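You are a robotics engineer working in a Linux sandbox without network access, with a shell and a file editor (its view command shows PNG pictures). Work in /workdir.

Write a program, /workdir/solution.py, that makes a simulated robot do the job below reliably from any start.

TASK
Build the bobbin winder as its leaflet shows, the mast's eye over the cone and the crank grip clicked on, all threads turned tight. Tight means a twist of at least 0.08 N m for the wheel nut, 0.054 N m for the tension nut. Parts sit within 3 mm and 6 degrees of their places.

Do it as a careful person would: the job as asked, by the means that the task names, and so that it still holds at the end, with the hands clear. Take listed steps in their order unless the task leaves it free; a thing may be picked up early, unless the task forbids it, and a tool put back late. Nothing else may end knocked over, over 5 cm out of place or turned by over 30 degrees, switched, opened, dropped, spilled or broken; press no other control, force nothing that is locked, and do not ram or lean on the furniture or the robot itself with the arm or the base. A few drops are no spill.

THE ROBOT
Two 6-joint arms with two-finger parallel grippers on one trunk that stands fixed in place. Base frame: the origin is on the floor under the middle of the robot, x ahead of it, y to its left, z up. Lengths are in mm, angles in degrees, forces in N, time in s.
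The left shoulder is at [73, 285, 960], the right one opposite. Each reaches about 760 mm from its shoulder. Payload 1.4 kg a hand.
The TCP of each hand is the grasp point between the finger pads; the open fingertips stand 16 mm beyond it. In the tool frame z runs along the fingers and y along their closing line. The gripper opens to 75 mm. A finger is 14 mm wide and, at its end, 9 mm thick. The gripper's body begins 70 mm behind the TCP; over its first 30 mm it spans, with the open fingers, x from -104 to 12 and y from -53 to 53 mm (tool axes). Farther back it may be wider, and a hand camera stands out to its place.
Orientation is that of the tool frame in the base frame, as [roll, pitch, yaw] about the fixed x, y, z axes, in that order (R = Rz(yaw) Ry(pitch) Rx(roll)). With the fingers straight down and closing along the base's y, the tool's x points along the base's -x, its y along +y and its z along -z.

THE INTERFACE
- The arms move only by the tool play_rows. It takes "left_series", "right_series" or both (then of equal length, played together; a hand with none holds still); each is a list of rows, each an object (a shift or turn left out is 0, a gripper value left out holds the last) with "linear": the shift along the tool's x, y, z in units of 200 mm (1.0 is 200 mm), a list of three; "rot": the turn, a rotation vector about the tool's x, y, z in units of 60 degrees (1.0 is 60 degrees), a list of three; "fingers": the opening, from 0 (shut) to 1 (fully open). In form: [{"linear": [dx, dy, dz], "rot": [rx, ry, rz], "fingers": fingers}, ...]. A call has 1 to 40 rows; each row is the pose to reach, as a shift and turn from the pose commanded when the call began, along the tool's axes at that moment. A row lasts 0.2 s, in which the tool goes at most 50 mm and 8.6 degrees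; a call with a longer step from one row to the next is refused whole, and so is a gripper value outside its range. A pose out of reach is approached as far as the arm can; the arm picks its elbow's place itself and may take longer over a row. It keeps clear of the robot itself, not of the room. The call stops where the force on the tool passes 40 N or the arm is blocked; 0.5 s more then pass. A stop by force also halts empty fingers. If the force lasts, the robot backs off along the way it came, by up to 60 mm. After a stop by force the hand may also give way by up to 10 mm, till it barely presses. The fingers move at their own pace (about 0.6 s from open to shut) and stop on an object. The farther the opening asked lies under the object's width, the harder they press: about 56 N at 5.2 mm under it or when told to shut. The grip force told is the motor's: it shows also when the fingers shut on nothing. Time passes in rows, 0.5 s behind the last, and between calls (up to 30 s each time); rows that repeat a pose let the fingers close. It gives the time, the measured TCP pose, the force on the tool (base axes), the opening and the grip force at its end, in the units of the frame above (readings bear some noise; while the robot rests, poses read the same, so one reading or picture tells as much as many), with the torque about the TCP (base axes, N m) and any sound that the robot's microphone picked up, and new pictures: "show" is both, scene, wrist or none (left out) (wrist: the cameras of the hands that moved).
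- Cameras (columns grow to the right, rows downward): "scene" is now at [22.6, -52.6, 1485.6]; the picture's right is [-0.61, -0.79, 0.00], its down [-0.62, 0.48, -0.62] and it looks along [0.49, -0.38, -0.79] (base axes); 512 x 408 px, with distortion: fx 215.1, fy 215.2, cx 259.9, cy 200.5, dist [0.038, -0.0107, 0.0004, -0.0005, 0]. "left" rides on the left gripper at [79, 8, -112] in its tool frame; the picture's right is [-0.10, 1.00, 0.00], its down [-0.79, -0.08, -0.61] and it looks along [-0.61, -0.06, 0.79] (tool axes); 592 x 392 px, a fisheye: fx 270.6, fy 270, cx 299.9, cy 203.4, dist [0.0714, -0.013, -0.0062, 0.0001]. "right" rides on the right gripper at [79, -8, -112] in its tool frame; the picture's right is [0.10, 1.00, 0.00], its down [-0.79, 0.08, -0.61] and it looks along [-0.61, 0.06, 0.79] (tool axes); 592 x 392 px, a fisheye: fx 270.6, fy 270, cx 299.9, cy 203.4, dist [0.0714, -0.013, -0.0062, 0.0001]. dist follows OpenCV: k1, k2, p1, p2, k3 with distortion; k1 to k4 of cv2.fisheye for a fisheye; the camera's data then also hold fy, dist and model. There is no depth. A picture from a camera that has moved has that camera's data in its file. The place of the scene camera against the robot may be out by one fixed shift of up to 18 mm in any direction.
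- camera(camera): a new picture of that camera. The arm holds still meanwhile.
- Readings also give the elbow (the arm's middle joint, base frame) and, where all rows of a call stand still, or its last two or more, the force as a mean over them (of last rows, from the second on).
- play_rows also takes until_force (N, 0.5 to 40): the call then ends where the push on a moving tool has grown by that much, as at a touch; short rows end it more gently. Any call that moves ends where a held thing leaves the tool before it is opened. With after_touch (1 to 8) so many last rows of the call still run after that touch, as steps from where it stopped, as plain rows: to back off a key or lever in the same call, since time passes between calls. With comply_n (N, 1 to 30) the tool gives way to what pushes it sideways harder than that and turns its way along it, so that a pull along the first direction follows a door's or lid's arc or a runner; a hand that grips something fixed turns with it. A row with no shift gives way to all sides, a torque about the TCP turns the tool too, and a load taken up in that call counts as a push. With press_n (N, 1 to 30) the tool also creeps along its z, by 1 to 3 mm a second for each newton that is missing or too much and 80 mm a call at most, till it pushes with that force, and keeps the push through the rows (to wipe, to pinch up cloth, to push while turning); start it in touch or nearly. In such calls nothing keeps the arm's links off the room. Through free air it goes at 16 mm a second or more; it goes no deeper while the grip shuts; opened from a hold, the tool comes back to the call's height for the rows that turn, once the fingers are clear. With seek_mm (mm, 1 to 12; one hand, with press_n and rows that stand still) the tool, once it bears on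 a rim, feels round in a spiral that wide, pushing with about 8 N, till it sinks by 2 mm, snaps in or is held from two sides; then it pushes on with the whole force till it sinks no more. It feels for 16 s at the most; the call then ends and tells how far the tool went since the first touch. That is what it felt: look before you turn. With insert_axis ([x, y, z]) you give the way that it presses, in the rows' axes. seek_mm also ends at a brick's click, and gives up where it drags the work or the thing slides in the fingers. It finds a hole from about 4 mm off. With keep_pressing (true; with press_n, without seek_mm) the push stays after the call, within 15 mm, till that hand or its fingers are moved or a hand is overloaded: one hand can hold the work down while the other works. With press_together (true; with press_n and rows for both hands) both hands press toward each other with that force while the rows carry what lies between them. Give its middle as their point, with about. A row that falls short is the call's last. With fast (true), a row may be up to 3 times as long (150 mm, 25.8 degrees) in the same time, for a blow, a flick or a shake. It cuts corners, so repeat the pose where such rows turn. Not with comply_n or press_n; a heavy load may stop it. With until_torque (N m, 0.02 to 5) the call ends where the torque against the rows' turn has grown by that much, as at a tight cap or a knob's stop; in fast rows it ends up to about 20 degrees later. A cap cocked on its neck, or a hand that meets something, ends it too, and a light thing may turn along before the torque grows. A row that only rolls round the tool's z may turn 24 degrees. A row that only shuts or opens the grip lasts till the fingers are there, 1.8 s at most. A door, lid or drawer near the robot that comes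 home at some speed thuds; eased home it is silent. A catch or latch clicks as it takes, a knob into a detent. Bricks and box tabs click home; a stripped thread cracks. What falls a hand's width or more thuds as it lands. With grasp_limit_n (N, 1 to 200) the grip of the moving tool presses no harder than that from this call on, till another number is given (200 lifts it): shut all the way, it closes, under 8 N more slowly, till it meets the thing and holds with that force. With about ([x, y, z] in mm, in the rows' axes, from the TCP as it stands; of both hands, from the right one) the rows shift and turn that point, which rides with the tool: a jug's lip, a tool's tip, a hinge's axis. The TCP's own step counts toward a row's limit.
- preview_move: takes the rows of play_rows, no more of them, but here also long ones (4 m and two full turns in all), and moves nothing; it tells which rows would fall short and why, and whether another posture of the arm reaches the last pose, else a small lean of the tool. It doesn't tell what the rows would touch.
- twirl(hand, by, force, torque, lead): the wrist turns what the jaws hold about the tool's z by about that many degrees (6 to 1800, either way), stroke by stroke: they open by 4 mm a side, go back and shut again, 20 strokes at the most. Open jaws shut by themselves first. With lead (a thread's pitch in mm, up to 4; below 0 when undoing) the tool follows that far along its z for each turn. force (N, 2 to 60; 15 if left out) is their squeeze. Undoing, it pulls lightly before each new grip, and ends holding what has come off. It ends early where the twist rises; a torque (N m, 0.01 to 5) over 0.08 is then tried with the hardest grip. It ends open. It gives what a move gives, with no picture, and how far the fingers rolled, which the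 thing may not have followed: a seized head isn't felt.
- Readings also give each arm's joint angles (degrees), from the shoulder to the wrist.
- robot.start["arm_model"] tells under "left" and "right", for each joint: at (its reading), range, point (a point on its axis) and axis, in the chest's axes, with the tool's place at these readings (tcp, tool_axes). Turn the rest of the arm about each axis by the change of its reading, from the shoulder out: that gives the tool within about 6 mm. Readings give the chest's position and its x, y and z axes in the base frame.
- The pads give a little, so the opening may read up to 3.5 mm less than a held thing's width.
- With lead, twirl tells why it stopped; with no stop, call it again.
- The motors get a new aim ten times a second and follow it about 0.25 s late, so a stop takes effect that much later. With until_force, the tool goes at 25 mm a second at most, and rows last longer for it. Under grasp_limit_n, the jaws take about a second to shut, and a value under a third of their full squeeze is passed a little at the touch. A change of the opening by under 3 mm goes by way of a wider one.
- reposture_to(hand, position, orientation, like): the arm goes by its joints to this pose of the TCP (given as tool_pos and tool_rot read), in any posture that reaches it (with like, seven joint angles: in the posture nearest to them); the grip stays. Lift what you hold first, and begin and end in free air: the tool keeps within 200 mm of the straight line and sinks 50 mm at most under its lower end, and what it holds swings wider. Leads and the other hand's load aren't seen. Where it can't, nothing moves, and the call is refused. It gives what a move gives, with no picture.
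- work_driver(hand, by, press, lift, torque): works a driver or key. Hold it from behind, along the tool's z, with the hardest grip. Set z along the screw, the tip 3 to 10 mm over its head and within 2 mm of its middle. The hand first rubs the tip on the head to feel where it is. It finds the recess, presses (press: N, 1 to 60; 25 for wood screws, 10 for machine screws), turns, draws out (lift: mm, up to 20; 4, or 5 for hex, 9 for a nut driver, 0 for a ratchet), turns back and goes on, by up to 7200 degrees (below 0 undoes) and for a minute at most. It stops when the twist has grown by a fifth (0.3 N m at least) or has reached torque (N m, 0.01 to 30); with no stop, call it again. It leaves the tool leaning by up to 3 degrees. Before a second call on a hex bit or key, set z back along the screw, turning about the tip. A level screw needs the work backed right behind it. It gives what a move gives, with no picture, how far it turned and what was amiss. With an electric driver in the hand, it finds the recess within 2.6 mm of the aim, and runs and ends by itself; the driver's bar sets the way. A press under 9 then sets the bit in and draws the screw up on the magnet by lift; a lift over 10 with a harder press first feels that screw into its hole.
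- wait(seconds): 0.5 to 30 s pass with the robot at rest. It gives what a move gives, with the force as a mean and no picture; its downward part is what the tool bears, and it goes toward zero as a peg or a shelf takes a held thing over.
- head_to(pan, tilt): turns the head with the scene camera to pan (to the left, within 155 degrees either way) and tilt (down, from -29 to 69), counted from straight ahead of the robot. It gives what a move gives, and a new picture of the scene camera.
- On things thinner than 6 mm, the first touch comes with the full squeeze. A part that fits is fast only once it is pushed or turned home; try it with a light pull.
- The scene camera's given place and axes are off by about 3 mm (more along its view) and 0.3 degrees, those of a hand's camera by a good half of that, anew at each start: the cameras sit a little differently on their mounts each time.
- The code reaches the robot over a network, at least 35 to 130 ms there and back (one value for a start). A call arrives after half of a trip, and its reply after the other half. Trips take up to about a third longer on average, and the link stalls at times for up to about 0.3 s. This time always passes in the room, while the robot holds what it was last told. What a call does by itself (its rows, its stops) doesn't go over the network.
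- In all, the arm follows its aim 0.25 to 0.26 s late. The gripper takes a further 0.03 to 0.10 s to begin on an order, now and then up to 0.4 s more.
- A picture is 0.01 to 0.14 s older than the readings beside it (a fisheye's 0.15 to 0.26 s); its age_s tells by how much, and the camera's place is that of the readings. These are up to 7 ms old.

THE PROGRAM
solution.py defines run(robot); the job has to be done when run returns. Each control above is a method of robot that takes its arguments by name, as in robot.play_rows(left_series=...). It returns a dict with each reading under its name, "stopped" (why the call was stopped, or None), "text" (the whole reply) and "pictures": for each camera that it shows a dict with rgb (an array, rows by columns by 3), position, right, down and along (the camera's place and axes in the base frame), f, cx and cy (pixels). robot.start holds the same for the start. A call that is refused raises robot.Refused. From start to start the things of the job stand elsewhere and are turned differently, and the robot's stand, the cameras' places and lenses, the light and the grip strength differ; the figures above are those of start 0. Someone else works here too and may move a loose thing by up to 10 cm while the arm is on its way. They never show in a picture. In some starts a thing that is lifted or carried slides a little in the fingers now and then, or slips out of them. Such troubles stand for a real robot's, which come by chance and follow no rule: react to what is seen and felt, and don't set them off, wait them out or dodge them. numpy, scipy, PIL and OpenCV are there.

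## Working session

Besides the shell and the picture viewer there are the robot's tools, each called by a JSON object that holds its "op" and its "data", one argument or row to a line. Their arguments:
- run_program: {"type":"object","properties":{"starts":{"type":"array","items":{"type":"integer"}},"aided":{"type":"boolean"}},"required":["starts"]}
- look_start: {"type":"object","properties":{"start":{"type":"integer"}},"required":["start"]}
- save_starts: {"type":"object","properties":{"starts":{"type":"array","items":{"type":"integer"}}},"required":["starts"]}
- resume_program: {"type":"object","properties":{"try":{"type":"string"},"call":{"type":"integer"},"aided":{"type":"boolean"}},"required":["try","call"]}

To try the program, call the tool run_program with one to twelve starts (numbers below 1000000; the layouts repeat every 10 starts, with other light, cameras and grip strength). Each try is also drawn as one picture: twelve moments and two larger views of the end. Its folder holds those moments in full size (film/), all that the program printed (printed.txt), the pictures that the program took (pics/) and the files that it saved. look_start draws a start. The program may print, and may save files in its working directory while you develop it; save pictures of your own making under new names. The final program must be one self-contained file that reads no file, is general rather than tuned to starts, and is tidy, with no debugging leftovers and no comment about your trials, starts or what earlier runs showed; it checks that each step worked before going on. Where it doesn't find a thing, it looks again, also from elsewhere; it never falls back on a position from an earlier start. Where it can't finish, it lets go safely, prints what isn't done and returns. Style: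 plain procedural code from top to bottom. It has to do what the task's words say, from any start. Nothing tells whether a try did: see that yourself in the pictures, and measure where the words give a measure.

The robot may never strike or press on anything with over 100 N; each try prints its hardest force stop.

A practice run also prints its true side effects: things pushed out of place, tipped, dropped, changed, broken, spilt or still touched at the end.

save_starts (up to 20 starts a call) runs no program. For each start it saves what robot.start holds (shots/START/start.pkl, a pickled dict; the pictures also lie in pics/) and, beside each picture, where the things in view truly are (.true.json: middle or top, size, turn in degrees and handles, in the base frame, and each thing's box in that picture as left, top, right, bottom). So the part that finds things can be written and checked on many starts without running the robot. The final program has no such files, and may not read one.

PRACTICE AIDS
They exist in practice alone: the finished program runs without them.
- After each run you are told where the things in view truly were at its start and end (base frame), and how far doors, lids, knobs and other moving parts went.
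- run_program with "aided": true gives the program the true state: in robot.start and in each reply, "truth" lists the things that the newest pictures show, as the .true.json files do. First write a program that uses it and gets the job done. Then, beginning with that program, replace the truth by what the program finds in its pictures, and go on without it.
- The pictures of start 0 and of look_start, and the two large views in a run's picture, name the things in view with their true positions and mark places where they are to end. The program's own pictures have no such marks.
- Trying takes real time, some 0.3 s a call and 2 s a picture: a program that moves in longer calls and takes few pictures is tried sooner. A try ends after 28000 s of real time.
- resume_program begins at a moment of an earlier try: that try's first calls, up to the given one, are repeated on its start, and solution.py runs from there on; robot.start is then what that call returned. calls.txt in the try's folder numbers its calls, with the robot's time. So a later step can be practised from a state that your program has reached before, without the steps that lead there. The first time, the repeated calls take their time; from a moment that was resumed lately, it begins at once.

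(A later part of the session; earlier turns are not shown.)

```bash
cd /workdir; cat src/a_geometry.py src/b_kit.py; cat dev/x_drag.py; cat dev/build.sh; cp -r src out/src_029
```

```text
"""Builds the bobbin winder in the order of its leaflet.

The head camera finds the bench and the winder's base. The hand cameras find the parts by fitting
their outlines, and the same fits calibrate the soft arms. Lengths are in mm; poses are 4 x 4
matrices in the robot's base frame.
"""
from types import SimpleNamespace as Record

import cv2
import numpy as np
from numpy.linalg import inv, norm
from scipy.spatial.transform import Rotation

HANDS = ("left", "right")
TABLE = 740.0
UP = np.array([0.0, 0.0, 1.0])

job = Record()      # all that is known about the robot, the room and the parts during a run


# ------------------------------------------------------------------ geometry

def unit(v):
    return v / np.maximum(norm(v, axis=-1, keepdims=True), 1e-9)


def pose(rotation=np.eye(3), place=(0, 0, 0)):
    rotation, place = np.asarray(rotation, float), np.asarray(place, float)
    T = np.zeros(np.broadcast_shapes(rotation.shape[:-2], place.shape[:-1]) + (4, 4))
    T[..., :3, :3], T[..., :3, 3], T[..., 3, 3] = rotation, place, 1
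    return T


def shift(x, y, z):
    return pose(place=np.stack(np.broadcast_arrays(x, y, z), -1))


def turn(axis, degrees):
    """The pose of a turn about the x, y or z axis."""
    angle = np.radians(degrees)
    i, j = {"x": (1, 2), "y": (2, 0), "z": (0, 1)}[axis]
    T = np.tile(np.eye(4), np.shape(angle) + (1, 1))
    T[..., i, i] = T[..., j, j] = np.cos(angle)
    T[..., j, i], T[..., i, j] = np.sin(angle), -np.sin(angle)
    return T


def motion(step):
    """The pose of six numbers: a rotation vector in degrees and a shift."""
    step = np.asarray(step, float)
    return pose(Rotation.from_rotvec(step[..., :3], degrees=True).as_matrix(), step[..., 3:])


def step_of(T):
    """The six numbers of a pose; the inverse of motion."""
    return np.concatenate([Rotation.from_matrix(T[..., :3, :3]).as_rotvec(degrees=True), T[..., :3, 3]], -1)


def apply(T, points):
    return np.asarray(points, float) @ np.swapaxes(T[..., :3, :3], -1, -2) + (
        T[..., None, :3, 3] if T.ndim > 2 else T[:3, 3])


def heading(v):
    return np.degrees(np.arctan2(v[..., 1], v[..., 0]))


def lean(T):
    """The angle between a pose's z axis and the vertical."""
    return np.degrees(np.arccos(np.clip(T[..., 2, 2], -1, 1)))


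def wrap(degrees):
    return (degrees + 180) % 360 - 180


def aligned(a, b):
    """The shortest turn that takes direction a to direction b."""
    axis = np.cross(unit(a), unit(b))
    return motion(np.r_[unit(axis) * np.degrees(np.arctan2(norm(axis), unit(a) @ unit(b))), 0, 0, 0])


def solid(profile, bore=0.0, at=np.eye(4), half=(0, 0), shows=True):
    """A turned body from (radius, height) pairs; with half, a slab with corners of that radius."""
    profile = np.array(profile, float)
    return Record(r=profile[:, 0], z=profile[:, 1], bore=bore, T=at, half=np.array(half, float), shows=shows)


def box(low, high):
    middle, half = np.add(low, high) / 2, np.subtract(high, low) / 2
    return solid([(0.1, low[2]), (0.1, high[2])], at=shift(middle[0], middle[1], 0), half=half[:2])


def bar(start, end, radius):
    along = np.subtract(end, start, dtype=float)
    return solid([(radius, 0), (radius, norm(along))], at=shift(*start) @ aligned(UP, along))


# ------------------------------------------------------------------ the kit

# Places on the winder's base, in its own frame.
PLATE = 20.0
AXLE, PIN, POST, HOLE, SOCKET = (52.0, 0.0), (108.2, 0.0), (-25.0, -25.0), (-95.0, -5.0), (-40.0, 33.0)
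AXLE_TOP, PIN_TOP, POST_TOP, COLLAR_TOP, SOCKET_TOP = 57.0, 33.0, 64.2, 31.8, 30.0
CRANK, CRANK_TOP = (32.0, 0.0), 23.1       # the crank pin, on the wheel
MAST_FOOT, MAST_TOP, MAST_EYE = 44.0, 155.5, np.subtract(HOLE, SOCKET)
STAND = 13.0        # the height of the board's stands


def ring(radius, height, bore):
    return [solid([(radius, 0.7), (radius, height)], bore)]


SHAPES = {
    "base": [solid([(12.4, 2.4), (12.4, PLATE)], half=(117.6, 37.6)),
             solid([(4.65, PLATE - 0.02), (4.65, PLATE + 0.02)], 4.6, shift(*HOLE, 0)),
             solid([(8, PLATE), (8, COLLAR_TOP), (2.8, COLLAR_TOP), (2.8, POST_TOP - 0.6), (2.2, POST_TOP)], at=shift(*POST, 0)),
             solid([(4, PLATE), (4, 51), (3, 51), (3, AXLE_TOP - 0.6), (2.4, AXLE_TOP)], at=shift(*AXLE, 0)),
             solid([(2.9, PLATE), (2.9, PIN_TOP)], at=shift(*PIN, 0)),
             solid([(2, PLATE), (2, SOCKET_TOP)], at=shift(*SOCKET, 0), half=(6.7, 6.7)),
             solid([(0.2, SOCKET_TOP - 0.02), (0.2, SOCKET_TOP + 0.02)], 0.1, shift(*SOCKET, 0), half=(4.4, 4.4))],
    "board": [solid([(0.1, 0.5), (0.1, 6)], half=(90, 25))] + [box((x - 6, -6, 6), (x + 6, 6, STAND)) for x in (-60, 0, 60)],
    "block": [solid([(0.1, 0.5), (0.1, 22)], half=(46, 22))],
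    "washer": ring(10.7, 5, 4.5),
    "wheel": [solid([(41.7, 1), (41.7, 9.9), (12.9, 9.9), (12.9, 26)], 4.2),
              solid([(2.45, 9.9), (2.45, CRANK_TOP)], at=shift(*CRANK, 0))],
    "wheel nut": ring(10.9, 11, 3.3),
    "crank grip": [solid([(5.9, 0.4), (5.9, 12), (8.3, 21.9), (8.4, 29.8), (4.9, 34)])],
    "spindle": [solid([(12.5, 0), (12.5, 2.5), (8.9, 2.5), (8.9, 22.4), (2.7, 22.4), (2.7, 37)])],
    "tyre": ring(13.5, 9, 9.5),
    "bobbin": [solid([(10.1, 0.7), (10.1, 1.4), (4.5, 1.4), (4.5, 11.3), (10.1, 11.3), (10.1, 12)], 3.1)],
    "disc": [solid([(6, 0), (13.2, 2.8), (13.2, 3.7), (6, 5)], 3.1)],
    "spring": ring(5.4, 16, 4.0),
    "tension nut": ring(8.7, 10, 3.5),
    "rod": [solid([(4.4, 0), (4.4, 13), (3, 13), (3, 85)])],
    "seat": [solid([(22.9, 0.6), (22.9, 3.1), (11.3, 3.1), (9.5, 28)], 3.2)],
    "cone": [solid([(20.1, 0), (18.3, 5.5), (17.45, 30), (15.2, 60), (13.5, 83.7), (12.35, 86.2), (12.35, 95)], 8.2)],
    "mast": [box((-4, -4, 0), (4, 4, MAST_FOOT)), bar((0, 0, MAST_FOOT), (0, 0, MAST_TOP), 2),
             bar((0, 0, MAST_TOP), (*0.9 * MAST_EYE, MAST_TOP), 2), solid([(7, -1.6), (7, 1.6)], 3.8, shift(*MAST_EYE, MAST_TOP))],
}

# The cone's orange thread, and the white collar that hides some of it.
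WINDING = [solid([(18.2, 5.85), (17.35, 30), (15, 60), (13.3, 83.7), (12.25, 86.2)]), solid([(12.25, 86), (12.25, 95)], shows=False)]

# Colours, as logarithms: how much lighter (0 for any lightness), redder and yellower than the table.
WOOD, BRASS, STEEL, BLACK = (0, 0.29, 0.37), (0, 0.25, 0.84), (0.25, 0, 0), (-0.65, 0, 0)
LOOKS = {"board": WOOD, "block": WOOD, "washer": BRASS, "wheel": (0, 1.02, 0.07), "wheel nut": BLACK, "crank grip": WOOD,
         "spindle": STEEL, "tyre": BLACK, "bobbin": (0, -0.26, -0.12), "disc": (0.4, 0.02, 0.01), "spring": STEEL,
         "tension nut": BRASS, "rod": (0, 0.05, 0.03), "seat": (0.4, 0.01, 0.05), "cone": (0, 0.62, 0.81), "mast": (0, 0, 0)}


WEIGHTS = {"wheel": 0.6, "spindle": 0.5, "mast": 0.35, "rod": 0.2, "cone": 0.25}      # N; the other parts weigh little


def placed(shape, T):
    return [Record(**{**vars(s), "T": T @ s.T}) for s in shape]


def step(kind, host, at, mouth, rest, top=None, twist=0.0):
    """A step of the leaflet: on its host, the part enters at the height mouth and comes to rest; top is the host's highest point there."""
    return Record(kind=kind, host=host, at=at, mouth=mouth, rest=rest, top=top or mouth, twist=twist)


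STEPS = [step("washer", "base", AXLE, AXLE_TOP, PLATE),
         step("wheel", "base", AXLE, AXLE_TOP, 25.0),
         step("wheel nut", "base", AXLE, AXLE_TOP, 51.0, twist=0.08),
         step("crank grip", "wheel", CRANK, CRANK_TOP, 10.0),
         step("spindle", "base", PIN, PIN_TOP, PLATE),
         step("tyre", "spindle", (0, 0), 22.4, 4.0, top=37.0),
         step("bobbin", "spindle", (0, 0), 37.0, 22.4),
         step("disc", "base", POST, POST_TOP, 32.0),
         step("disc", "base", POST, POST_TOP, 37.0),
         step("spring", "base", POST, POST_TOP, 42.0),
         step("tension nut", "base", POST, POST_TOP, 58.0, twist=0.054),
         step("rod", "base", HOLE, PLATE, 6.0),
         step("seat", "rod", (0, 0), 85.0, 14.0),
         step("cone", "rod", (0, 0), 85.0, 18.0),
         step("mast", "base", SOCKET, SOCKET_TOP, 6.0)]
def main(robot):
    wake(robot); get_ready()
    for kind in KINDS:
        part=first(kind)
        for k in range(1):
          try:
            inspect(part); p=plan_drag(part); log('DRAG',kind,p.hand,p.cost,p.way,'lean',180-lean(p.tool),joints_for(p.hand,p.tool),part.T[:3,3])
            if p.cost<300:
                drag(part,p); inspect(part); log('  now',part.T[:3,3])
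          except Trouble as t: log('TROUBLE',t); recover()
    for st in STEPS[11:]: do_step(st)
KINDS=('mast','tyre','tension nut','wheel nut','bobbin')
#!/bin/sh
# usage: build.sh [experiment file]; "final" leaves the hook out
cd /workdir
if [ "$1" = final ]; then cat src/*.py > solution.py; else cat src/*.py dev/hook.py dev/aid.py $1 > solution.py; fi
python -m py_compile solution.py && wc -l solution.py
```

```bash
cd /workdir; cat src/c_arm.py
```

```text
# ------------------------------------------------------------------ the arms

# Joints, in degrees: azimuth, shoulder, elbow, wrist pitch, wrist yaw and roll.
JOINT_LOW = np.array([-120, -80, 28, -84, -83, -113.0])
JOINT_HIGH = np.array([120, 110, 160, 84, 83, 113.0])
UPPER_ARM, FOREARM, FOREARM_CRANK, WRIST = 264.0, 252.24, 13.76, 74.0
FLANGE_TO_TCP = shift(-44, 0, -166.3) @ turn("y", 180)
SAG = np.array([0, 0.25, -0.14, 0.3, 1.1, 0])       # degrees per 100 mm of the hand's lever

# An arm's faults: offsets of its six joints, the turn and shift of its camera, the lean of its foot.
USUAL_FAULT = np.array([0, -1.7, 1.5, -1.4, 0, 0, 0, 0, 0, 0, 0, 0, 0, -0.5])
FAULT_SPREAD = np.array([0.9, 1.2, 0.9, 1.5, 1.8, 2.2, 0.25, 0.25, 0.25, 1.6, 1.6, 2.2, 0.8, 1.0])
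AS_READ = np.zeros(14)


def other(hand):
    return HANDS[hand == "left"]


def shoulder(hand):
    return np.array([60.0, 300.0 if hand == "left" else -300.0, 960.0])


def root(hand, fault):
    fault = job.arms[hand].fault if fault is None else fault
    return shift(*shoulder(hand)) @ turn("x", fault[..., 12]) @ turn("y", fault[..., 13])


def links(hand, q, fault=None):
    """The frames of the six joints and, last, of the tool."""
    q = np.moveaxis(np.asarray(q, float), -1, 0)
    frames = [root(hand, fault) @ turn("z", q[0])]
    for offset, axis, angle in (((20, 0, 0), "y", q[1]), ((0, 0, UPPER_ARM), "y", q[2] - 90),
                                ((245, 0, 60), "y", q[3] - 90), ((0, 0, -WRIST), "x", q[4]), ((0, 0, 0), "z", q[5])):
        frames.append(frames[-1] @ shift(*offset) @ turn(axis, angle))
    return frames + [frames[-1] @ FLANGE_TO_TCP]


def tool_at(hand, q, fault=None):
    return links(hand, q, fault)[-1]


def joints_for(hand, T, fault=None):
    """The angles of the links that put the tool at T, or stretch toward it."""
    flange = inv(root(hand, fault)) @ T @ inv(FLANGE_TO_TCP)
    centre = flange[..., :3, 3]
    azimuth = heading(centre)
    M = turn("z", -azimuth) @ flange
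    pitch = np.arctan2(M[..., 0, 2], M[..., 2, 2])
    out = np.hypot(centre[..., 0], centre[..., 1]) + WRIST * np.sin(pitch) - 20
    high = centre[..., 2] + WRIST * np.cos(pitch)
    bend = np.arccos(np.clip((out ** 2 + high ** 2 - UPPER_ARM ** 2 - FOREARM ** 2) / (2 * UPPER_ARM * FOREARM), -1, 1))
    upper = np.degrees(np.arctan2(out, high) - np.arctan2(FOREARM * np.sin(bend), UPPER_ARM + FOREARM * np.cos(bend)))
    elbow = np.degrees(bend) + FOREARM_CRANK
    return np.stack([azimuth, upper, elbow, np.degrees(pitch) - upper - elbow + 180,
                     -np.degrees(np.arcsin(np.clip(M[..., 1, 2], -1, 1))), heading(M[..., 1, 1::-1])], -1)


def jacobian(hand, q, point):
    """How far a point of the tool moves for one degree of each joint (6 x 3)."""
    frames = links(hand, q)
    place = (frames[-1] @ np.r_[point, 1])[..., :3]
    return np.radians(np.stack([np.cross(F[..., :3, axis], place - F[..., :3, 3])
                                for F, axis in zip(frames, (2, 1, 1, 1, 0, 2))], -2))


def levers(hand, q):
    """The lever of the hand's weight about each joint, in units of 100 mm."""
    return -np.degrees(jacobian(hand, q, (-44, 0, -130))[..., 2]) / 100


def bend(hand, q, play=0.0, fault=None):
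    """How far the links truly lie from the joint readings."""
    fault = job.arms[hand].fault if fault is None else fault
    return fault[..., :6] + SAG * levers(hand, q) + np.r_[play, 0, 0, 0, 0, 0]


def tool(hand):
    """Where the tool truly is."""
    arm = job.arms[hand]
    return tool_at(hand, arm.q + bend(hand, arm.q, arm.play))


def room_in_joints(hand, q):
    """Degrees from these true joints to the nearest limit; negative where the pose is out of reach. A stretched elbow gains little."""
    q = q - job.arms[hand].fault[:6]
    return np.minimum((q - JOINT_LOW) * (1, 1, 0.4, 1, 1, 1), JOINT_HIGH - q).min(-1)


def within_reach(q):
    """The nearest joints inside their limits; the shoulder and the wrist make up for an elbow that can't stretch so far."""
    stretch = np.maximum(JOINT_LOW[2] + 0.5 - q[..., 2:3], 0)
    return np.clip(q + stretch * (0, -0.5, 1, -0.5, 0, 0), JOINT_LOW + 0.3, JOINT_HIGH - 0.3)


def pointing(yaw, tilt):
    """The tool's orientation with the fingers down, tilted forward toward the direction yaw."""
    return turn("z", yaw) @ turn("y", 180 - np.asarray(tilt))


# ------------------------------------------------------------------ keeping clear

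# Balls that fill the hand: x, y, z and radius in the tool frame; a finger's y counts from its pad.
FINGER_BALLS = np.array([(x, r, z, r) for z, r, xs in (
    (11.5, 4.5, (2.5, -2.5)), (5, 4.5, (2.5, -2.5)), (-1, 4.5, (2.5, -6, -14, -22, -30.5)), (-10, 4.5, (2.5, -8, -19, -30)),
    (-21, 7.5, (0.5, -15, -31, -46.5)), (-43, 11, (-2, -25, -48, -72)), (-58, 13, (-3, -31, -60, -88))) for x in xs])
FINGER_STEPS = [(-34, 3), (-52, -15), (-80, -35), (-97, -48)]      # x and z of the corners that stand out behind a fingertip
HAND_BALLS = np.array([(x, y, -86, 18) for x in (-89, -61, -33, -4) for y in (-38, -13, 13, 38)]
                      + [(-44, 0, -122, 48), (-44, 0, -166, 45), (25, 0, -130, 12), (55, 0, -126, 14), (87, 0, -120, 26)])


def part_balls(shape):
    balls = []
    for s in shape:
        z = np.linspace(s.z[0], s.z[-1], int((s.z[-1] - s.z[0]) / 8) + 2)
        r = np.interp(z, s.z, s.r) + s.half.max()
        for height, radius in zip(z, r):
            angles = np.radians(np.arange(0, 360, 30 if radius > 15 else 90 if radius > 6 else 360))
            ball = min(radius, 6)
            rim = (radius - ball) * np.column_stack([np.cos(angles), np.sin(angles), 0 * angles]) + height * UP
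            balls.append(np.column_stack([apply(s.T, rim), np.full(len(rim), ball)]))
    return np.vstack(balls)


def hand_balls(width, load=None):
    """The balls of a hand at this opening, with a load (shape, pose in the hand) if given."""
    finger = FINGER_BALLS + [0, width / 2, 0, 0]
    balls = [finger, finger * [1, -1, 1, 1], HAND_BALLS]
    return np.vstack(balls + ([part_balls(placed(*load))] if load else []))


def arm_balls(hand, q, in_hand):
    """Middles (pose, ball, 3) and radii of the balls that fill an arm at these true joints."""
    frames = links(hand, q)
    elbow, wrist = frames[2][..., None, :3, 3], frames[3][..., None, :3, 3]
    forearm = elbow + np.linspace(0, 1, 6)[:, None] * (wrist - elbow)
    motor = apply(frames[3], [(50, 0, -WRIST)])
    return (np.concatenate([apply(frames[-1], in_hand[:, :3]), forearm, motor], -2),
            np.r_[in_hand[:, 3], np.full(6, 55), 48])


def load_of(hand):
    part = job.arms[hand].holds
    return (part.shape, part.in_hand) if part else None


def slabs_of(solids):
    """Rounded slabs (inverse pose, half sides, corner radius, half height, padding) that fill these padded solids."""
    return [(inv(s.T @ shift(0, 0, (s.z[i] + s.z[i + 1]) / 2)), s.half, max(s.r[i:i + 2]), (s.z[i + 1] - s.z[i]) / 2, pad)
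            for s, pad in solids for i in range(len(s.z) - 1) if s.z[i + 1] - s.z[i] > 0.5]


def obstacles(hand=None, skip=(), room=True, parked=False):
    """The slabs of the room, the things that aren't held or skipped and, given a hand, the other arm."""
    solids = job.room + job.unknown if room else []
    for thing in job.things:
        if thing.T is not None and not any(thing is t for t in list(skip) + [arm.holds for arm in job.arms.values()]):
            solids += [(s, 0.0) for s in placed(thing.shape, thing.T)]
    slabs = slabs_of(solids)
    if hand:
        hand = other(hand)
        middles, radii = arm_balls(hand, joints_for(hand, parking(hand) if parked else tool(hand)), hand_balls(75))
        slabs += [(shift(*-m), np.zeros(2), 0, 0, r + (12 if r > 15 else 3)) for m, r in zip(middles, radii)]
    return slabs


def clearance(middles, radii, slabs, enough=40.0):
    """For each pose and each slab, the least gap between the pose's balls and that slab, up to enough."""
    flat, count = middles.reshape(-1, 3), len(radii)
    gaps, radii = np.full((len(slabs), len(flat) // count), enough), np.resize(radii, len(flat))
    low, high = (flat - radii[:, None]).min(0) - enough, (flat + radii[:, None]).max(0) + enough
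    for least, (back, half, corner, tall, pad) in zip(gaps, slabs):
        centre = -back[:3, 3] @ back[:3, :3]
        extent = abs(back[:3, :3].T) @ np.r_[half + corner, tall] + pad
        if np.any(centre - extent > high) or np.any(centre + extent < low):
            continue
        near = np.flatnonzero(abs(flat[:, 2] - centre[2]) < extent[2] + radii + enough)
        local = abs(apply(back, flat[near]))
        side = local[:, :2] - half
        out = np.hypot(*np.maximum(side, 0).T) + np.minimum(np.maximum(*side.T), 0) - corner
        over = local[:, 2] - tall
        gap = np.hypot(np.maximum(out, 0), np.maximum(over, 0)) + np.minimum(np.maximum(out, over), 0)
        np.minimum.at(least, near // count, gap - pad - radii[near])
    return gaps.T.reshape(middles.shape[:-2] + (len(slabs),))


def gaps_at(hand, tools, width, slabs, load=None):
    """The arm's gaps to the slabs at each of these tool poses; -99 where it can't reach."""
    q = joints_for(hand, tools)
    reached = room_in_joints(hand, q) > 0
    gaps = np.full(reached.shape + (len(slabs),), -99.0)
    if reached.any():
        gaps[reached] = clearance(*arm_balls(hand, q[reached], hand_balls(width, load)), slabs)
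    return gaps


def find_path(hand, goal, width):
    """True joints from here to goal, through as few free points as it takes, or None."""
    start, slabs = joints_for(hand, tool(hand)), obstacles(hand)
    balls = hand_balls(max(width, job.arms[hand].width), load_of(hand))
    ends, radii = arm_balls(hand, np.array([start, goal]), balls)
    end_gaps = clearance(ends, radii, slabs)

    def free(a, b, margin):
        middles, _ = arm_balls(hand, np.linspace(a, b, int(abs(b - a).max() / 1.5) + 2), balls)
        away = norm(middles[:, None, 0] - ends[:, 0], axis=-1)[..., None]
        return np.all(clearance(middles, radii, slabs) > np.minimum((end_gaps + margin / 180 * away).min(1) - 2, margin))

    if free(start, goal, 22):
        return [start, goal]
    for count, margin, raised in ((1, 22, False), (2, 22, True), (2, 22, False), (2, 12, True), (2, 12, False), (3, 8, False)):
        share = np.sort(job.rng.uniform(0, 1, (150, count, 1)), 1)
        scatter = job.rng.uniform(0.3, 1.6, (150, 1, 1)) * job.rng.normal([0, -12, 3, 0, 0, 0], [7, 10, 12, 14, 7, 12], (150, count, 6))
        ways = start + share * (goal - start) + scatter
        if raised:
            ways = joints_for(hand, pose(place=job.rng.normal([-15, 0, 90], [35, 35, 40], (150, 2, 3))) @ tool_at(hand, [start, goal]))
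        ways = np.clip(ways, JOINT_LOW + 5, JOINT_HIGH - 5)
        ways = ways[clearance(*arm_balls(hand, ways, balls), slabs).min((1, 2)) > margin]
        paths = sorted(([start, *way, goal] for way in ways), key=lambda p: norm(np.diff(p, axis=0), axis=1).sum())
        for path in paths[:40]:
            if all(free(a, b, margin) for a, b in zip(path, path[1:])):
                return path
    return None


# ------------------------------------------------------------------ moving

FRICTION = np.array([0.23, 0.36, 0.28, 0.22, 0.22, 0.2])       # degrees by which a link trails its aim
DROOP = np.array([0, 0, -0.1, 0, 0, 0])
STIFFNESS = np.array([1.4, 1.4, 1.4, 0.175, 0.175, 0.175])      # N m per degree
BACKLASH = 0.11


class Trouble(Exception):
    """A step did not go as planned."""


def reading(reply, hand):
    return pose(Rotation.from_euler("xyz", reply[hand + "_tool_rot"], degrees=True).as_matrix(), reply[hand + "_tool_pos"])


def note_aim(hand, T):
    """Notes that the robot's commanded pose has become T."""
    arm = job.arms[hand]
    arm.aim, arm.goal, arm.led, arm.way = T, tool(hand), arm.q, np.zeros(6)


def note_readings(reply):
    for hand, arm in job.arms.items():
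        q = joints_for(hand, reading(reply, hand), AS_READ)
        if arm.q is not None:
            arm.play = np.clip(arm.play - (q - arm.q)[0], -BACKLASH, BACKLASH)
        arm.q, arm.width = q, reply[hand + "_grip_width"]
        if arm.aim is None or reply.get("stopped"):
            note_aim(hand, reading(reply, hand))
    job.heard += [line for line in reply["text"].splitlines() if line.startswith("heard")]
    job.reply = reply
    return reply


def call(control, **arguments):
    try:
        return note_readings(getattr(job.robot, control)(**arguments))
    except job.robot.Refused as refusal:
        raise Trouble(f"{control} was refused: {refusal}") from refusal


def take_over(hand):
    """Commands the pose that the arm has reached. Rows count from the commanded pose, and a stop leaves that only roughly known."""
    reply = job.reply
    try:
        call("reposture_to", hand=hand, position=reply[hand + "_tool_pos"], orientation=reply[hand + "_tool_rot"],
             like=reply[hand + "_joint angles"])
    except Trouble:
        return
    note_aim(hand, reading(reply, hand))


def play(hand, aims, width=None, **options):
    """Plays one row for each set of joint aims; steps that are too long for a row are split."""
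    arm, poses = job.arms[hand], []
    for T in tool_at(hand, within_reach(np.array(aims)), AS_READ):
        last = poses[-1] if poses else arm.aim
        step = step_of(inv(last) @ T)
        count = int(max(norm(step[:3]) / 8, norm(step[3:]) / 46)) + 1
        poses += [last @ motion(step * (i + 1) / count) for i in range(count)]
    for first in range(0, len(poses), 40):
        steps = step_of(inv(arm.aim) @ np.array(poses[first:first + 40]))
        rows = [{"linear": (s[3:] / 200).tolist(), "rot": (s[:3] / 60).tolist()} for s in steps]
        if width is not None:
            for row in rows:
                row["fingers"] = float(np.clip(width / 75, 0, 1))
        arm.aim = poses[first:first + 40][-1]
        reply = call("play_rows", **{hand + "_series": rows}, **options)
        if "out of reach" in reply["text"] and not reply["stopped"]:
            note_aim(hand, reading(reply, hand))
            take_over(hand)
            reply = {**reply, "stopped": "a pose was out of reach"}
        if reply["stopped"]:
            break
    return reply


def yielding(hand, q, point, forces):
    """The degrees by which the joints give way to a force on a point of the tool."""
    return np.sum(np.degrees(jacobian(hand, q, point)) * forces[..., None, :], -1) / 1000 / STIFFNESS


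def force_through(hand, true, width=None, **options):
    """Aims at these joints in turn, ahead of their friction, whatever the tool meets; it presses about 0.5 N per mm."""
    arm, aims = job.arms[hand], []
    carried = yielding(hand, true, arm.holds.in_hand[:3, 3], WEIGHTS.get(arm.holds.kind, 0.05) * UP) if arm.holds else 0 * true
    for q, extra in zip(true - bend(hand, true - bend(hand, true)), carried):
        arm.way, arm.led = np.clip(arm.way + (q - arm.led) / 0.06, -1, 1), q
        aims.append(q + extra + DROOP + FRICTION * arm.way)
    arm.goal = tool_at(hand, true[-1])
    return play(hand, [*aims, aims[-1]], width, **options)


def follow(hand, true, width=None):
    """Leads the links through these angles in free air."""
    arm = job.arms[hand]
    reply = force_through(hand, true, width)
    if reply["stopped"]:
        raise Trouble(f"the {hand} arm was stopped: {reply['stopped']}")
    if norm((tool(hand) - arm.goal)[:3, 3]) > 22:
        take_over(hand)
        raise Trouble(f"something holds the {hand} arm back")


def line(hand, start, end, step):
    """Joints along the straight way between two tool poses, about step mm apart."""
    turning, moving = step_of(inv(start) @ end)[:3], end[:3, 3] - start[:3, 3]
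    count = int(max(norm(moving) / step, norm(turning) / (0.25 * step + 1))) + 1
    share = np.arange(1, count + 1)[:, None] / count
    true = joints_for(hand, pose(place=share * moving) @ start @ motion(share * np.r_[turning, 0, 0, 0]))
    if not np.all(room_in_joints(hand, true) > -2.5):
        raise Trouble(f"the {hand} arm can't reach that far")
    return true


def slide(hand, T, step=12.0, width=None):
    follow(hand, line(hand, tool(hand), T, step), width)


def way_down(hand, T, rise):
    """Joints that come straight down to T from rise mm above it, after each has taken up its friction."""
    true = joints_for(hand, shift(0, 0, np.linspace(rise, 0, int(rise / 1.5) + 2)) @ T)
    swerve = np.maximum(0.4 - abs(true[2] - true[0]), 0) * np.sign(true[-1] - true[0] + 0.01)
    true[:2] -= [swerve, swerve / 2]
    return np.vstack([line(hand, tool(hand), shift(0, 0, rise - 1) @ T, 8), true[:1], true])


def arrive(hand, T, within=1.3):
    aim = T
    for _ in range(3):
        follow(hand, way_down(hand, aim, 6))
        miss = (T - tool(hand))[:3, 3]
        if norm(miss) < within:
            return
        aim = shift(*np.clip(0.8 * miss, -1.5, 1.5)) @ aim


def press(hand, T, step=2.5):
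    return force_through(hand, line(hand, job.arms[hand].goal, T, step))


def loaded(hand, tools, point, forces):
    """Joints to aim at, so that a point of the tool pushes with these forces when the tool is at these poses."""
    q = joints_for(hand, tools)
    return q + yielding(hand, q, point, forces)


def push_down(hand, point, newtons):
    return force_through(hand, loaded(hand, tool(hand), point, -newtons * np.minimum(np.linspace(0.15, 1.3, 9), 1)[:, None] * UP))


def land(hand, T, point, newtons):
    """Comes down on the pose T, in which this point of the tool should touch something, and presses straight down."""
    near = way_down(hand, shift(0, 0, 1.5) @ T, 4)
    force_through(hand, np.vstack([near, near[[-1, -1]], loaded(hand, T, point, -newtons * np.array([0.3, 0.6, 1, 1, 1])[:, None] * UP)]))


def relax(hand):
    """Stops pressing."""
    arm = job.arms[hand]
    arm.goal, arm.led, arm.way = tool(hand), arm.q, np.zeros(6)
    play(hand, [arm.q + DROOP] * 2)


def travel(hand, T, width=None):
    """Takes the tool to T on a free way."""
    if not is_parked(other(hand)) and not np.allclose(T, parking(hand)):
        travel(other(hand), parking(other(hand)))
    take_over(hand)
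    goal = joints_for(hand, T)
    path = find_path(hand, goal, width or 0) if room_in_joints(hand, goal) > -1.5 else None
    if path is None:
        raise Trouble(f"no free way for the {hand} arm")
    rows = []
    for a, b in zip(path, path[1:]):
        tools = tool_at(hand, np.linspace(a, b, 9))
        steps = step_of(inv(tools[:-1]) @ tools[1:])
        count = int(max(norm(steps[:, :3], axis=1).sum() / 5.5, norm(steps[:, 3:], axis=1).sum() / 26)) + 2
        share = np.arange(1, count + 1) / count
        rows.append(a + (share - 0.09 * np.sin(2 * np.pi * share))[:, None] * (b - a))
    follow(hand, np.vstack(rows), width)


def grip(hand, width, force=200.0):
    """Sets the opening; the arm holds still."""
    rows = [{"fingers": float(np.clip(width / 75, 0, 1))}] * 2
    return call("play_rows", **{hand + "_series": rows}, grasp_limit_n=float(force))


def has_hold(hand):
    return job.arms[hand].width > 0.7


def parking(hand):
    return shift(*shoulder(hand) + [170, 0, 50]) @ pointing(0, 12)


def is_parked(hand):
    return norm(tool(hand)[:3, 3] - parking(hand)[:3, 3]) < 25


def park(hand):
    if not is_parked(hand):
        travel(hand, parking(hand))
```

```bash
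cd /workdir; cat src/d_see.py
```

```text
# ------------------------------------------------------------------ pictures

# Ridges of the +y finger that show in its hand's camera, from the pad outward.
FINGER_BACK = np.array([(5.9, 2.7, 14.7), (7.75, 6.4, -14.3), (8.4, 14.5, -35.3)])
FINGER_FRONT = np.array([(-6.4, 0, 14.7), (-17.1, 0, 2.7), (-34.6, 0, -24.3)])


def camera_pose(picture):
    left, _, right = np.linalg.svd(np.column_stack([picture["right"], picture["down"], picture["along"]]))
    return pose(left @ right, picture["position"])


def project(view, points):
    """Pixels of points that are given in the camera's frame."""
    lens, k = view.lens, view.lens["dist"]
    x, y, z = np.moveaxis(points, -1, 0)
    r = np.hypot(x, y) + 1e-9
    if lens["model"] == "fisheye":
        angle = np.minimum(np.arctan2(r, z), 1.5)
        scale = angle * np.polyval([*k[::-1], 1], angle ** 2) / r
        x, y = x * scale, y * scale
    else:
        x, y = x / np.maximum(z, r / 1.8), y / np.maximum(z, r / 1.8)
        q = x * x + y * y
        scale = np.polyval([k[4], k[1], k[0], 1], q)
        x, y = x * scale + 2 * k[2] * x * y + k[3] * (q + 2 * x * x), y * scale + k[2] * (q + 2 * y * y) + 2 * k[3] * x * y
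    return np.stack([x * lens["f"] + lens["cx"], y * lens["fy"] + lens["cy"]], -1)


def pixels(view, points):
    return project(view, apply(inv(view.T), points))


def rays(view, uv):
    """Directions in the base frame of these pixels."""
    lens = view.lens
    matrix = np.array([[lens["f"], 0, lens["cx"]], [0, lens["fy"], lens["cy"]], [0, 0, 1]])
    undistort = cv2.fisheye.undistortPoints if lens["model"] == "fisheye" else cv2.undistortPoints
    xy = undistort(np.array(uv, float).reshape(-1, 1, 2), matrix, np.array(lens["dist"], float))[:, 0]
    return unit(np.column_stack([xy, np.ones(len(xy))])) @ view.T[:3, :3].T


def at_height(view, uv, z):
    along = rays(view, uv)
    return view.T[:3, 3] + along * ((z - view.T[2, 3]) / np.minimum(along[:, 2:], -0.02))


def sample(image, uv, smooth=cv2.INTER_LINEAR):
    """The image's values at these pixels; zero outside it."""
    flat = np.reshape(uv, (-1, 2)).astype(np.float32)
    padded = np.resize(flat, (len(flat) // 1024 + 1, 1024, 2))
    values = cv2.remap(image, padded, None, smooth).reshape(-1, *image.shape[2:])
    return values[:len(flat)].reshape(np.shape(uv)[:-1] + image.shape[2:])


def shown(view, uv):
    return sample(view.open, uv, cv2.INTER_NEAREST) > 0


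def mount(hand, fault=None):
    """The camera's pose in the tool frame."""
    arm = job.arms[hand]
    return arm.mount @ motion((arm.fault if fault is None else fault)[..., 6:12])


def eye_of(view, fault=None):
    return tool_at(view.hand, view.q + bend(view.hand, view.q, view.play, fault), fault) @ mount(view.hand, fault)


def slopes_of(image):
    logs = cv2.GaussianBlur(np.log(image.astype(np.float32) + 20), (0, 0), 0.9)
    return cv2.Sobel(logs, -1, 1, 0) / 8, cv2.Sobel(logs, -1, 0, 1) / 8


def only_orange(view):
    """The view of how orange things are, in which light and shade make no edges."""
    r, _, b = np.moveaxis(view.rgb.astype(np.float32), 2, 0)
    image = np.dstack([60 + 250 * np.clip((r - b) / (r + b + 15), 0, 0.75), 150 + 0 * r, 150 + 0 * r])
    return Record(**{**vars(view), "rgb": image, "slopes": slopes_of(image)})


def view_of(picture, hand=None):
    """A picture with its camera's pose and a mask of the pixels that the hand leaves open."""
    lens = {key: picture[key] for key in ("f", "fy", "cx", "cy", "dist", "model")}
    view = Record(rgb=picture["rgb"], slopes=slopes_of(picture["rgb"]), lens=lens, hand=hand, T=camera_pose(picture), maps={})
    view.open = np.zeros(view.rgb.shape[:2], np.uint8)
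    view.open[3:-3, 3:-3] = 1
    if hand:
        arm = job.arms[hand]
        view.q, view.play, view.width = arm.q, arm.play, arm.width
        view.T = eye_of(view)
        rows, columns = np.indices(view.open.shape)
        view.open[np.hypot(columns - lens["cx"], rows - lens["cy"]) > 300] = 0
        hidden = np.zeros_like(view.open)
        hidden[272:, 125:475] = 1
        outline = np.vstack([[(6, 0, 15)], FINGER_BACK, [(8, 23, -48), (8, 26, -66), (-20, 20, -75), (-60, 0, -62)], FINGER_FRONT[::-1]])
        for side in (1, -1):
            finger = (outline + [0, arm.width / 2, 0]) * [1, side, 1]
            cv2.fillPoly(hidden, [project(view, apply(inv(mount(hand)), finger)).round().astype(np.int32)], 1)
        view.open[cv2.dilate(hidden, np.ones((5, 5), np.uint8)) > 0] = 0
    return view


def look(hand):
    return view_of(job.robot.camera(camera=hand)["pictures"][hand], hand)


# ------------------------------------------------------------------ outlines

def circuit(s, gap):
    """Centres and outward directions of points round a solid."""
    a, b = s.half
    count = max(4, int(np.pi / 2 * s.r.max() / gap)) if s.r.max() > 1 else 1
    corners = np.array([(a, b), (-a, b), (-a, -b), (a, -b), (a, b)])
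    centres, angles = [], []
    for k in range(4):
        straight = int(np.ceil(norm(corners[k + 1] - corners[k]) / gap))
        share = np.r_[np.zeros(count), (np.arange(straight) + 0.5) / max(straight, 1)]
        centres.append(corners[k] + share[:, None] * (corners[k + 1] - corners[k]))
        angles.append((k + np.r_[(np.arange(count) + 0.5) / count, np.ones(straight)]) * np.pi / 2)
    centres, angles = np.vstack(centres), np.concatenate(angles)
    return np.column_stack([centres, 0 * angles]), np.column_stack([np.cos(angles), np.sin(angles), 0 * angles])


def solid_edges(s, eye, gap):
    """Rows of place, tangent, outward direction and weight (1 for the outline, 0.5 for a ridge)."""
    eye = apply(inv(s.T), eye)
    centres, out = circuit(s, gap)
    r, z = np.r_[s.bore, s.r, s.bore, s.bore], np.r_[s.z[0], s.z, s.z[-1], s.z[0]]
    dr, dz = np.diff(r), np.diff(z)
    length = np.hypot(dr, dz) + 1e-9
    nr, nz = dz / length, -dr / length
    facing = nr[:, None] * (np.sum((eye - centres) * out, 1) - r[:-1, None]) + nz[:, None] * (eye[2] - z[:-1, None])
    rows = []
    for i in range(1, len(r) - (1 if s.bore else 2)):
        below, above = facing[i - 1] > 0, facing[i] > 0
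        if dr[i - 1] * dz[i] - dz[i - 1] * dr[i] > 0:
            sharp = nr[i - 1] * nr[i] + nz[i - 1] * nz[i] < 0.75
            rows.append(np.column_stack([centres + r[i] * out + z[i] * UP, np.cross(UP, out),
                                         unit((nr[i - 1] + nr[i]) * out + (nz[i - 1] + nz[i]) * UP),
                                         np.where(below != above, 1, 0.5)])[(below != above) | (below & sharp)])
    corner = abs(out[:, :2]).min(1) > 1e-6
    for i in np.flatnonzero(dz[:len(r) - 3] > 1.5):
        before, after = np.roll(facing[i], 1), np.roll(facing[i], -1)
        lines = [(out[k], centres[k], 0.5) for k in np.flatnonzero(corner & (before > 0) & (after > 0) & (r[i] < 1))]
        for k in np.flatnonzero((facing[i] > 0) != (after > 0)):
            share, j = facing[i, k] / (facing[i, k] - after[k]), (k + 1) % len(out)
            lines.append((unit(out[k] + share * (out[j] - out[k])), centres[k if corner[k] else j], 1))
        for side, centre, weight in lines:
            count = int(length[i] / gap) + 1
            along = (np.arange(count)[:, None] + 0.5) / count
            rest = np.r_[unit(dr[i] * side + dz[i] * UP), nr[i] * side + nz[i] * UP, weight]
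            rows.append(np.column_stack([centre + (r[i] + along * dr[i]) * side + (z[i] + along * dz[i]) * UP, np.tile(rest, (count, 1))]))
    E = np.vstack(rows)
    return np.column_stack([apply(s.T, E[:, :3]), E[:, 3:6] @ s.T[:3, :3].T, E[:, 6:9] @ s.T[:3, :3].T, E[:, 9]])


def hides(s, points, eye, grow=0.0):
    """Which points the solid hides from the eye."""
    back = inv(s.T)
    points = apply(back, points)
    way = apply(back, eye) - points
    way[abs(way) < 1e-6] = 1e-6
    wide = s.half + s.r.max() + grow
    a, b = (np.r_[-wide, s.z[0] - grow] - points) / way, (np.r_[wide, s.z[-1] + grow] - points) / way
    enter, leave = np.maximum(np.minimum(a, b).max(1), 0), np.minimum(np.maximum(a, b).min(1), 1)
    hit = leave > enter
    if hit.any():
        share = enter[hit, None] + (leave - enter)[hit, None] * (np.arange(24) + 0.5) / 24
        inside = points[hit, None] + share[..., None] * way[hit, None]
        radius = norm(np.maximum(abs(inside[..., :2]) - s.half, 0), axis=-1)
        hit[hit] = ((radius < np.interp(inside[..., 2], s.z, s.r) + grow) & (radius >= s.bore - grow)).any(1)
    return hit


def outline(view, shape, T, cover=()):
    """The edges of a shape at T that neither it nor the solids in cover hide, in the shape's frame."""
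    eye = apply(inv(T), view.T[:3, 3])
    gap = np.clip(norm(eye) / 130, 1, 3)
    E = np.vstack([solid_edges(s, eye, gap * (2.5 if s.half.max() > 20 else 1)) for s in shape if s.shows])
    for s in shape:
        E = E[~hides(s, E[:, :3] + 0.3 * E[:, 6:9] + 0.3 * unit(eye - E[:, :3]), eye)]
    for s in cover:
        E = E[~hides(s, apply(T, E[:, :3] + 2.5 * unit(eye - E[:, :3])), view.T[:3, 3], 0.8)]
    return E


def in_picture(view, E, T):
    """Pixels and outward normals of edge points."""
    seen = inv(view.T) @ T
    uv, ahead, outside = project(view, apply(seen, E[:, :3] + 0.1 * np.array([0 * E[:, :3], E[:, 3:6], E[:, 6:9]])))
    normal = unit(ahead - uv)[:, ::-1] * [1, -1]
    return uv, normal * np.where(np.sum(normal * (outside - uv), 1) < 0, -1, 1)[:, None]


def nearest_edges(image, uv, normal, reach):
    """Distance along each normal to the likeliest edge in the picture, and that edge's contrast."""
    offsets = np.arange(-reach - 1, reach + 1.01, 0.5)
    colours = sample(image, uv[:, None] + offsets[:, None] * normal[:, None], cv2.INTER_CUBIC)
    slope = norm(colours[:, 2:] - colours[:, :-2], axis=2)
    contrast = (slope / (colours[:, 1:-1].mean(2) + 25))[:, 1:-1]
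    contrast = contrast * ((slope[:, 1:-1] >= slope[:, :-2]) & (slope[:, 1:-1] > slope[:, 2:]))
    best = np.argmax(np.clip(contrast, 0, 0.15) ** 0.5 * np.exp(-0.5 * (offsets[2:-2] / (0.6 * reach)) ** 2), 1)
    i = np.arange(len(uv))
    a, b, c = slope[i, best], slope[i, best + 1], slope[i, best + 2]
    return offsets[best + 2] + 0.25 * np.clip((a - c) / np.minimum(a - 2 * b + c, -1e-6), -1, 1), contrast[i, best]


def fit_edges(view, edges_at, T, spread, reaches, expected=None):
    """Fits edges to the picture from the pose T on. spread is the doubt about the expected pose.

    Gives the pose, what the picture tells about it (info), the share of edges that were met
    (score) and their number.
    """
    image, expected, grown = view.rgb.astype(np.float32), T if expected is None else expected, 0.0
    prior = np.zeros((7, 7))
    prior[:6, :6], prior[6, 6] = inv(spread) if np.ndim(spread) == 2 else np.diag(1 / np.square(spread)), 1 / 0.3 ** 2
    for reach in reaches:
        E, uv, normal = edges_at(T)
        if len(E) < 8:
            return Record(T=expected, info=np.zeros((6, 6)), score=0.0, count=0, view=view)
        offset, contrast = nearest_edges(image, uv, normal, reach)
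        offset = offset - grown
        met = np.clip(contrast / 0.06, 0, 1) ** 2 / (1 + (offset / (0.3 * reach + 0.2)) ** 2) ** 2
        moved = project(view, apply(inv(view.T) @ T, E[:, :3] + 0.05 * np.eye(3)[:, None]))
        slopes = np.sum((moved - uv) * normal, -1).T / 0.05
        J = np.column_stack([np.radians(np.cross(E[:, :3], slopes)), slopes, np.ones(len(E))])
        weight = met * E[:, 9] / (0.45 * reach) ** 2
        info = J.T @ (J * weight[:, None])
        step = np.linalg.solve(info + prior, J.T @ (weight * offset) - prior @ np.r_[step_of(inv(expected) @ T), grown])
        T, grown = T @ motion(step[:6]), grown + step[6]
    info = info[:6, :6] - np.outer(info[6, :6], info[6, :6]) / (info[6, 6] + prior[6, 6])
    return Record(T=T, info=info, score=np.average(met, weights=E[:, 9]), count=len(E), view=view)


def visible_edges(view, shape, T, cover):
    E = outline(view, shape, T, cover)
    uv, normal = in_picture(view, E, T)
    keep = shown(view, uv)
    return E[keep], uv[keep], normal[keep]


def outline_strength(view, shape, T, poses, cover):
    """How strongly the picture shows the outline that the shape has at T, when it is moved to each of these poses."""
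    E, _, normal = visible_edges(view, shape, T, cover)
    if len(E) <= 8:
        return np.zeros(len(poses))
    some = slice(None, None, len(E) // 110 + 1)
    places = pixels(view, apply(poses, E[some, :3]))
    across = sample(view.slopes[0], places) * normal[some, :1] + sample(view.slopes[1], places) * normal[some, 1:]
    return (np.minimum(norm(across, axis=-1), 0.1) * shown(view, places)) @ E[some, 9] / E[some, 9].sum()


def fit(view, shape, T, spread, search=0.0, cover=(), guesses=(np.eye(4),)):
    """Fits a shape that is expected at T. Each guess about it is first shifted by up to search mm on the level."""
    starts, distance = [(0, T)], norm(T[:3, 3] - view.T[:3, 3])
    reaches = (7, 5, 4, 3, 3, 2, 2) if len(guesses) > 1 else (4, 3, 3, 2, 2)
    if shape is SHAPES["cone"] and norm((T - view.T)[:2, 3]) > 0.35 * distance:
        view, shape, reaches = only_orange(view), WINDING, (9, 6, 4, 3, 2, 2)
    if search:
        grid = np.arange(0, search + 0.1, distance / 200)
        grid = np.r_[-grid[:0:-1], grid]
        shifts = np.stack(np.meshgrid(grid, grid, [0]), -1).reshape(-1, 3)
        for start in T @ np.array(guesses):
            scores = outline_strength(view, shape, start, pose(place=shifts) @ start, cover)
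            scores *= 1 - 0.2 * (norm(shifts, axis=1) / search) ** 2
            for _ in range(max(3 // len(guesses), 1) if scores.any() else 0):
                best = shifts[np.argmax(scores)]
                starts.append((scores.max(), shift(*best) @ start))
                scores[norm(shifts - best, axis=1) < distance / 70] = 0
    starts.sort(key=lambda start: -start[0])
    return max((fit_edges(view, lambda at: visible_edges(view, shape, at, cover), start, spread, reaches, T)
                for rating, start in starts[:4] if rating >= 0.8 * starts[0][0]), key=lambda found: found.score)


def leaning(views, shape, T, most, cover):
    """The pose T, leaned about its foot by up to most degrees to where the pictures show the shape best."""
    tips = np.stack(np.meshgrid(*[np.linspace(-1, 1, 25)] * 2), -1).reshape(-1, 2)
    tips = tips[norm(tips, axis=1) <= 1]
    poses = T @ motion(np.pad(most * tips, ((0, 0), (0, 4))))
    scores = sum(outline_strength(view, shape, T, poses, cover) for view in views)
    return poses[np.argmax((scores + 0.001) * (1 - 0.1 * norm(tips, axis=1)))]


def fit_fingers(view):
    rows = []
    for ridge, out in ((FINGER_BACK, (0, 1, 0)), (FINGER_FRONT, (-1, -1, 0))):
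        for a, b in zip(ridge, ridge[1:]):
            points = a + np.linspace(0.08, 0.92, 12)[:, None] * (b - a) + [0, view.width / 2, 0]
            rows.append(np.column_stack([points, np.tile(np.r_[unit(b - a), out, 1], (12, 1))]))
    E = np.vstack(rows)
    E = np.vstack([E, E * [1, -1, 1, 1, -1, 1, 1, -1, 1, 1]])
    return fit_edges(view, lambda at: (E, *in_picture(view, E, at)), view.T @ inv(mount(view.hand)),
                     (0.3, 0.3, 0.3, 2, 2, 2), (8, 6, 4, 3, 2, 2))


# ------------------------------------------------------------------ calibration

def remember(found, site=None):
    """Keeps a fit for the calibration: of a thing that stands at this site, or of the hand's own fingers."""
    view = found.view
    doubt = np.array([0.15, 0.15, 0.15, 0.6, 0.6, 0.6] if site else [0.1, 0.1, 0.1, 0.5, 0.5, 0.5])
    weight = found.info - found.info @ np.linalg.solve(found.info + np.diag(doubt ** -2), found.info)
    job.sightings.append(Record(hand=view.hand, q=view.q, play=view.play, seen=inv(view.T) @ found.T,
                                weight=weight, site=site, slopes=None))


def sighting_miss(s, fault):
    if s.site is None:
        return step_of(mount(s.hand, fault) @ s.seen)
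    return step_of(inv(s.site.T) @ eye_of(s, fault) @ s.seen)


def calibrate():
    """Adjusts both arms' faults, and the sites, to all sightings."""
    sites, size = list({id(s.site): s.site for s in job.sightings if s.site}.values()), len(USUAL_FAULT)
    column = {id(site): 2 * size + 3 * i for i, site in enumerate(sites)}
    prior = np.r_[np.tile(FAULT_SPREAD, 2), np.full(3 * len(sites), 30.0)] ** -2
    for _ in range(3):
        info = np.diag(prior)
        pull = prior * np.concatenate([USUAL_FAULT - job.arms[hand].fault for hand in HANDS] + [np.zeros(3 * len(sites))])
        for s in job.sightings:
            fault = job.arms[s.hand].fault
            miss = sighting_miss(s, fault)
            if s.slopes is None:
                s.slopes = (sighting_miss(s, fault + 0.01 * np.eye(size)) - miss).T / 0.01
            J, used = s.slopes, size * HANDS.index(s.hand) + np.arange(size)
            if s.site:
                J, used = np.column_stack([J, -np.eye(6)[:, 2:5]]), np.r_[used, column[id(s.site)] + np.arange(3)]
            weight = s.weight / (1 + miss @ s.weight @ miss / 20)
            info[np.ix_(used, used)] += J.T @ weight @ J
            pull[used] -= J.T @ weight @ miss
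        step = np.linalg.solve(info, pull)
        for i, hand in enumerate(HANDS):
            job.arms[hand].fault = job.arms[hand].fault + step[size * i:size * (i + 1)]
        for site in sites:
            site.T = site.T @ motion(np.r_[0, 0, step[column[id(site)]:][:3], 0])
```

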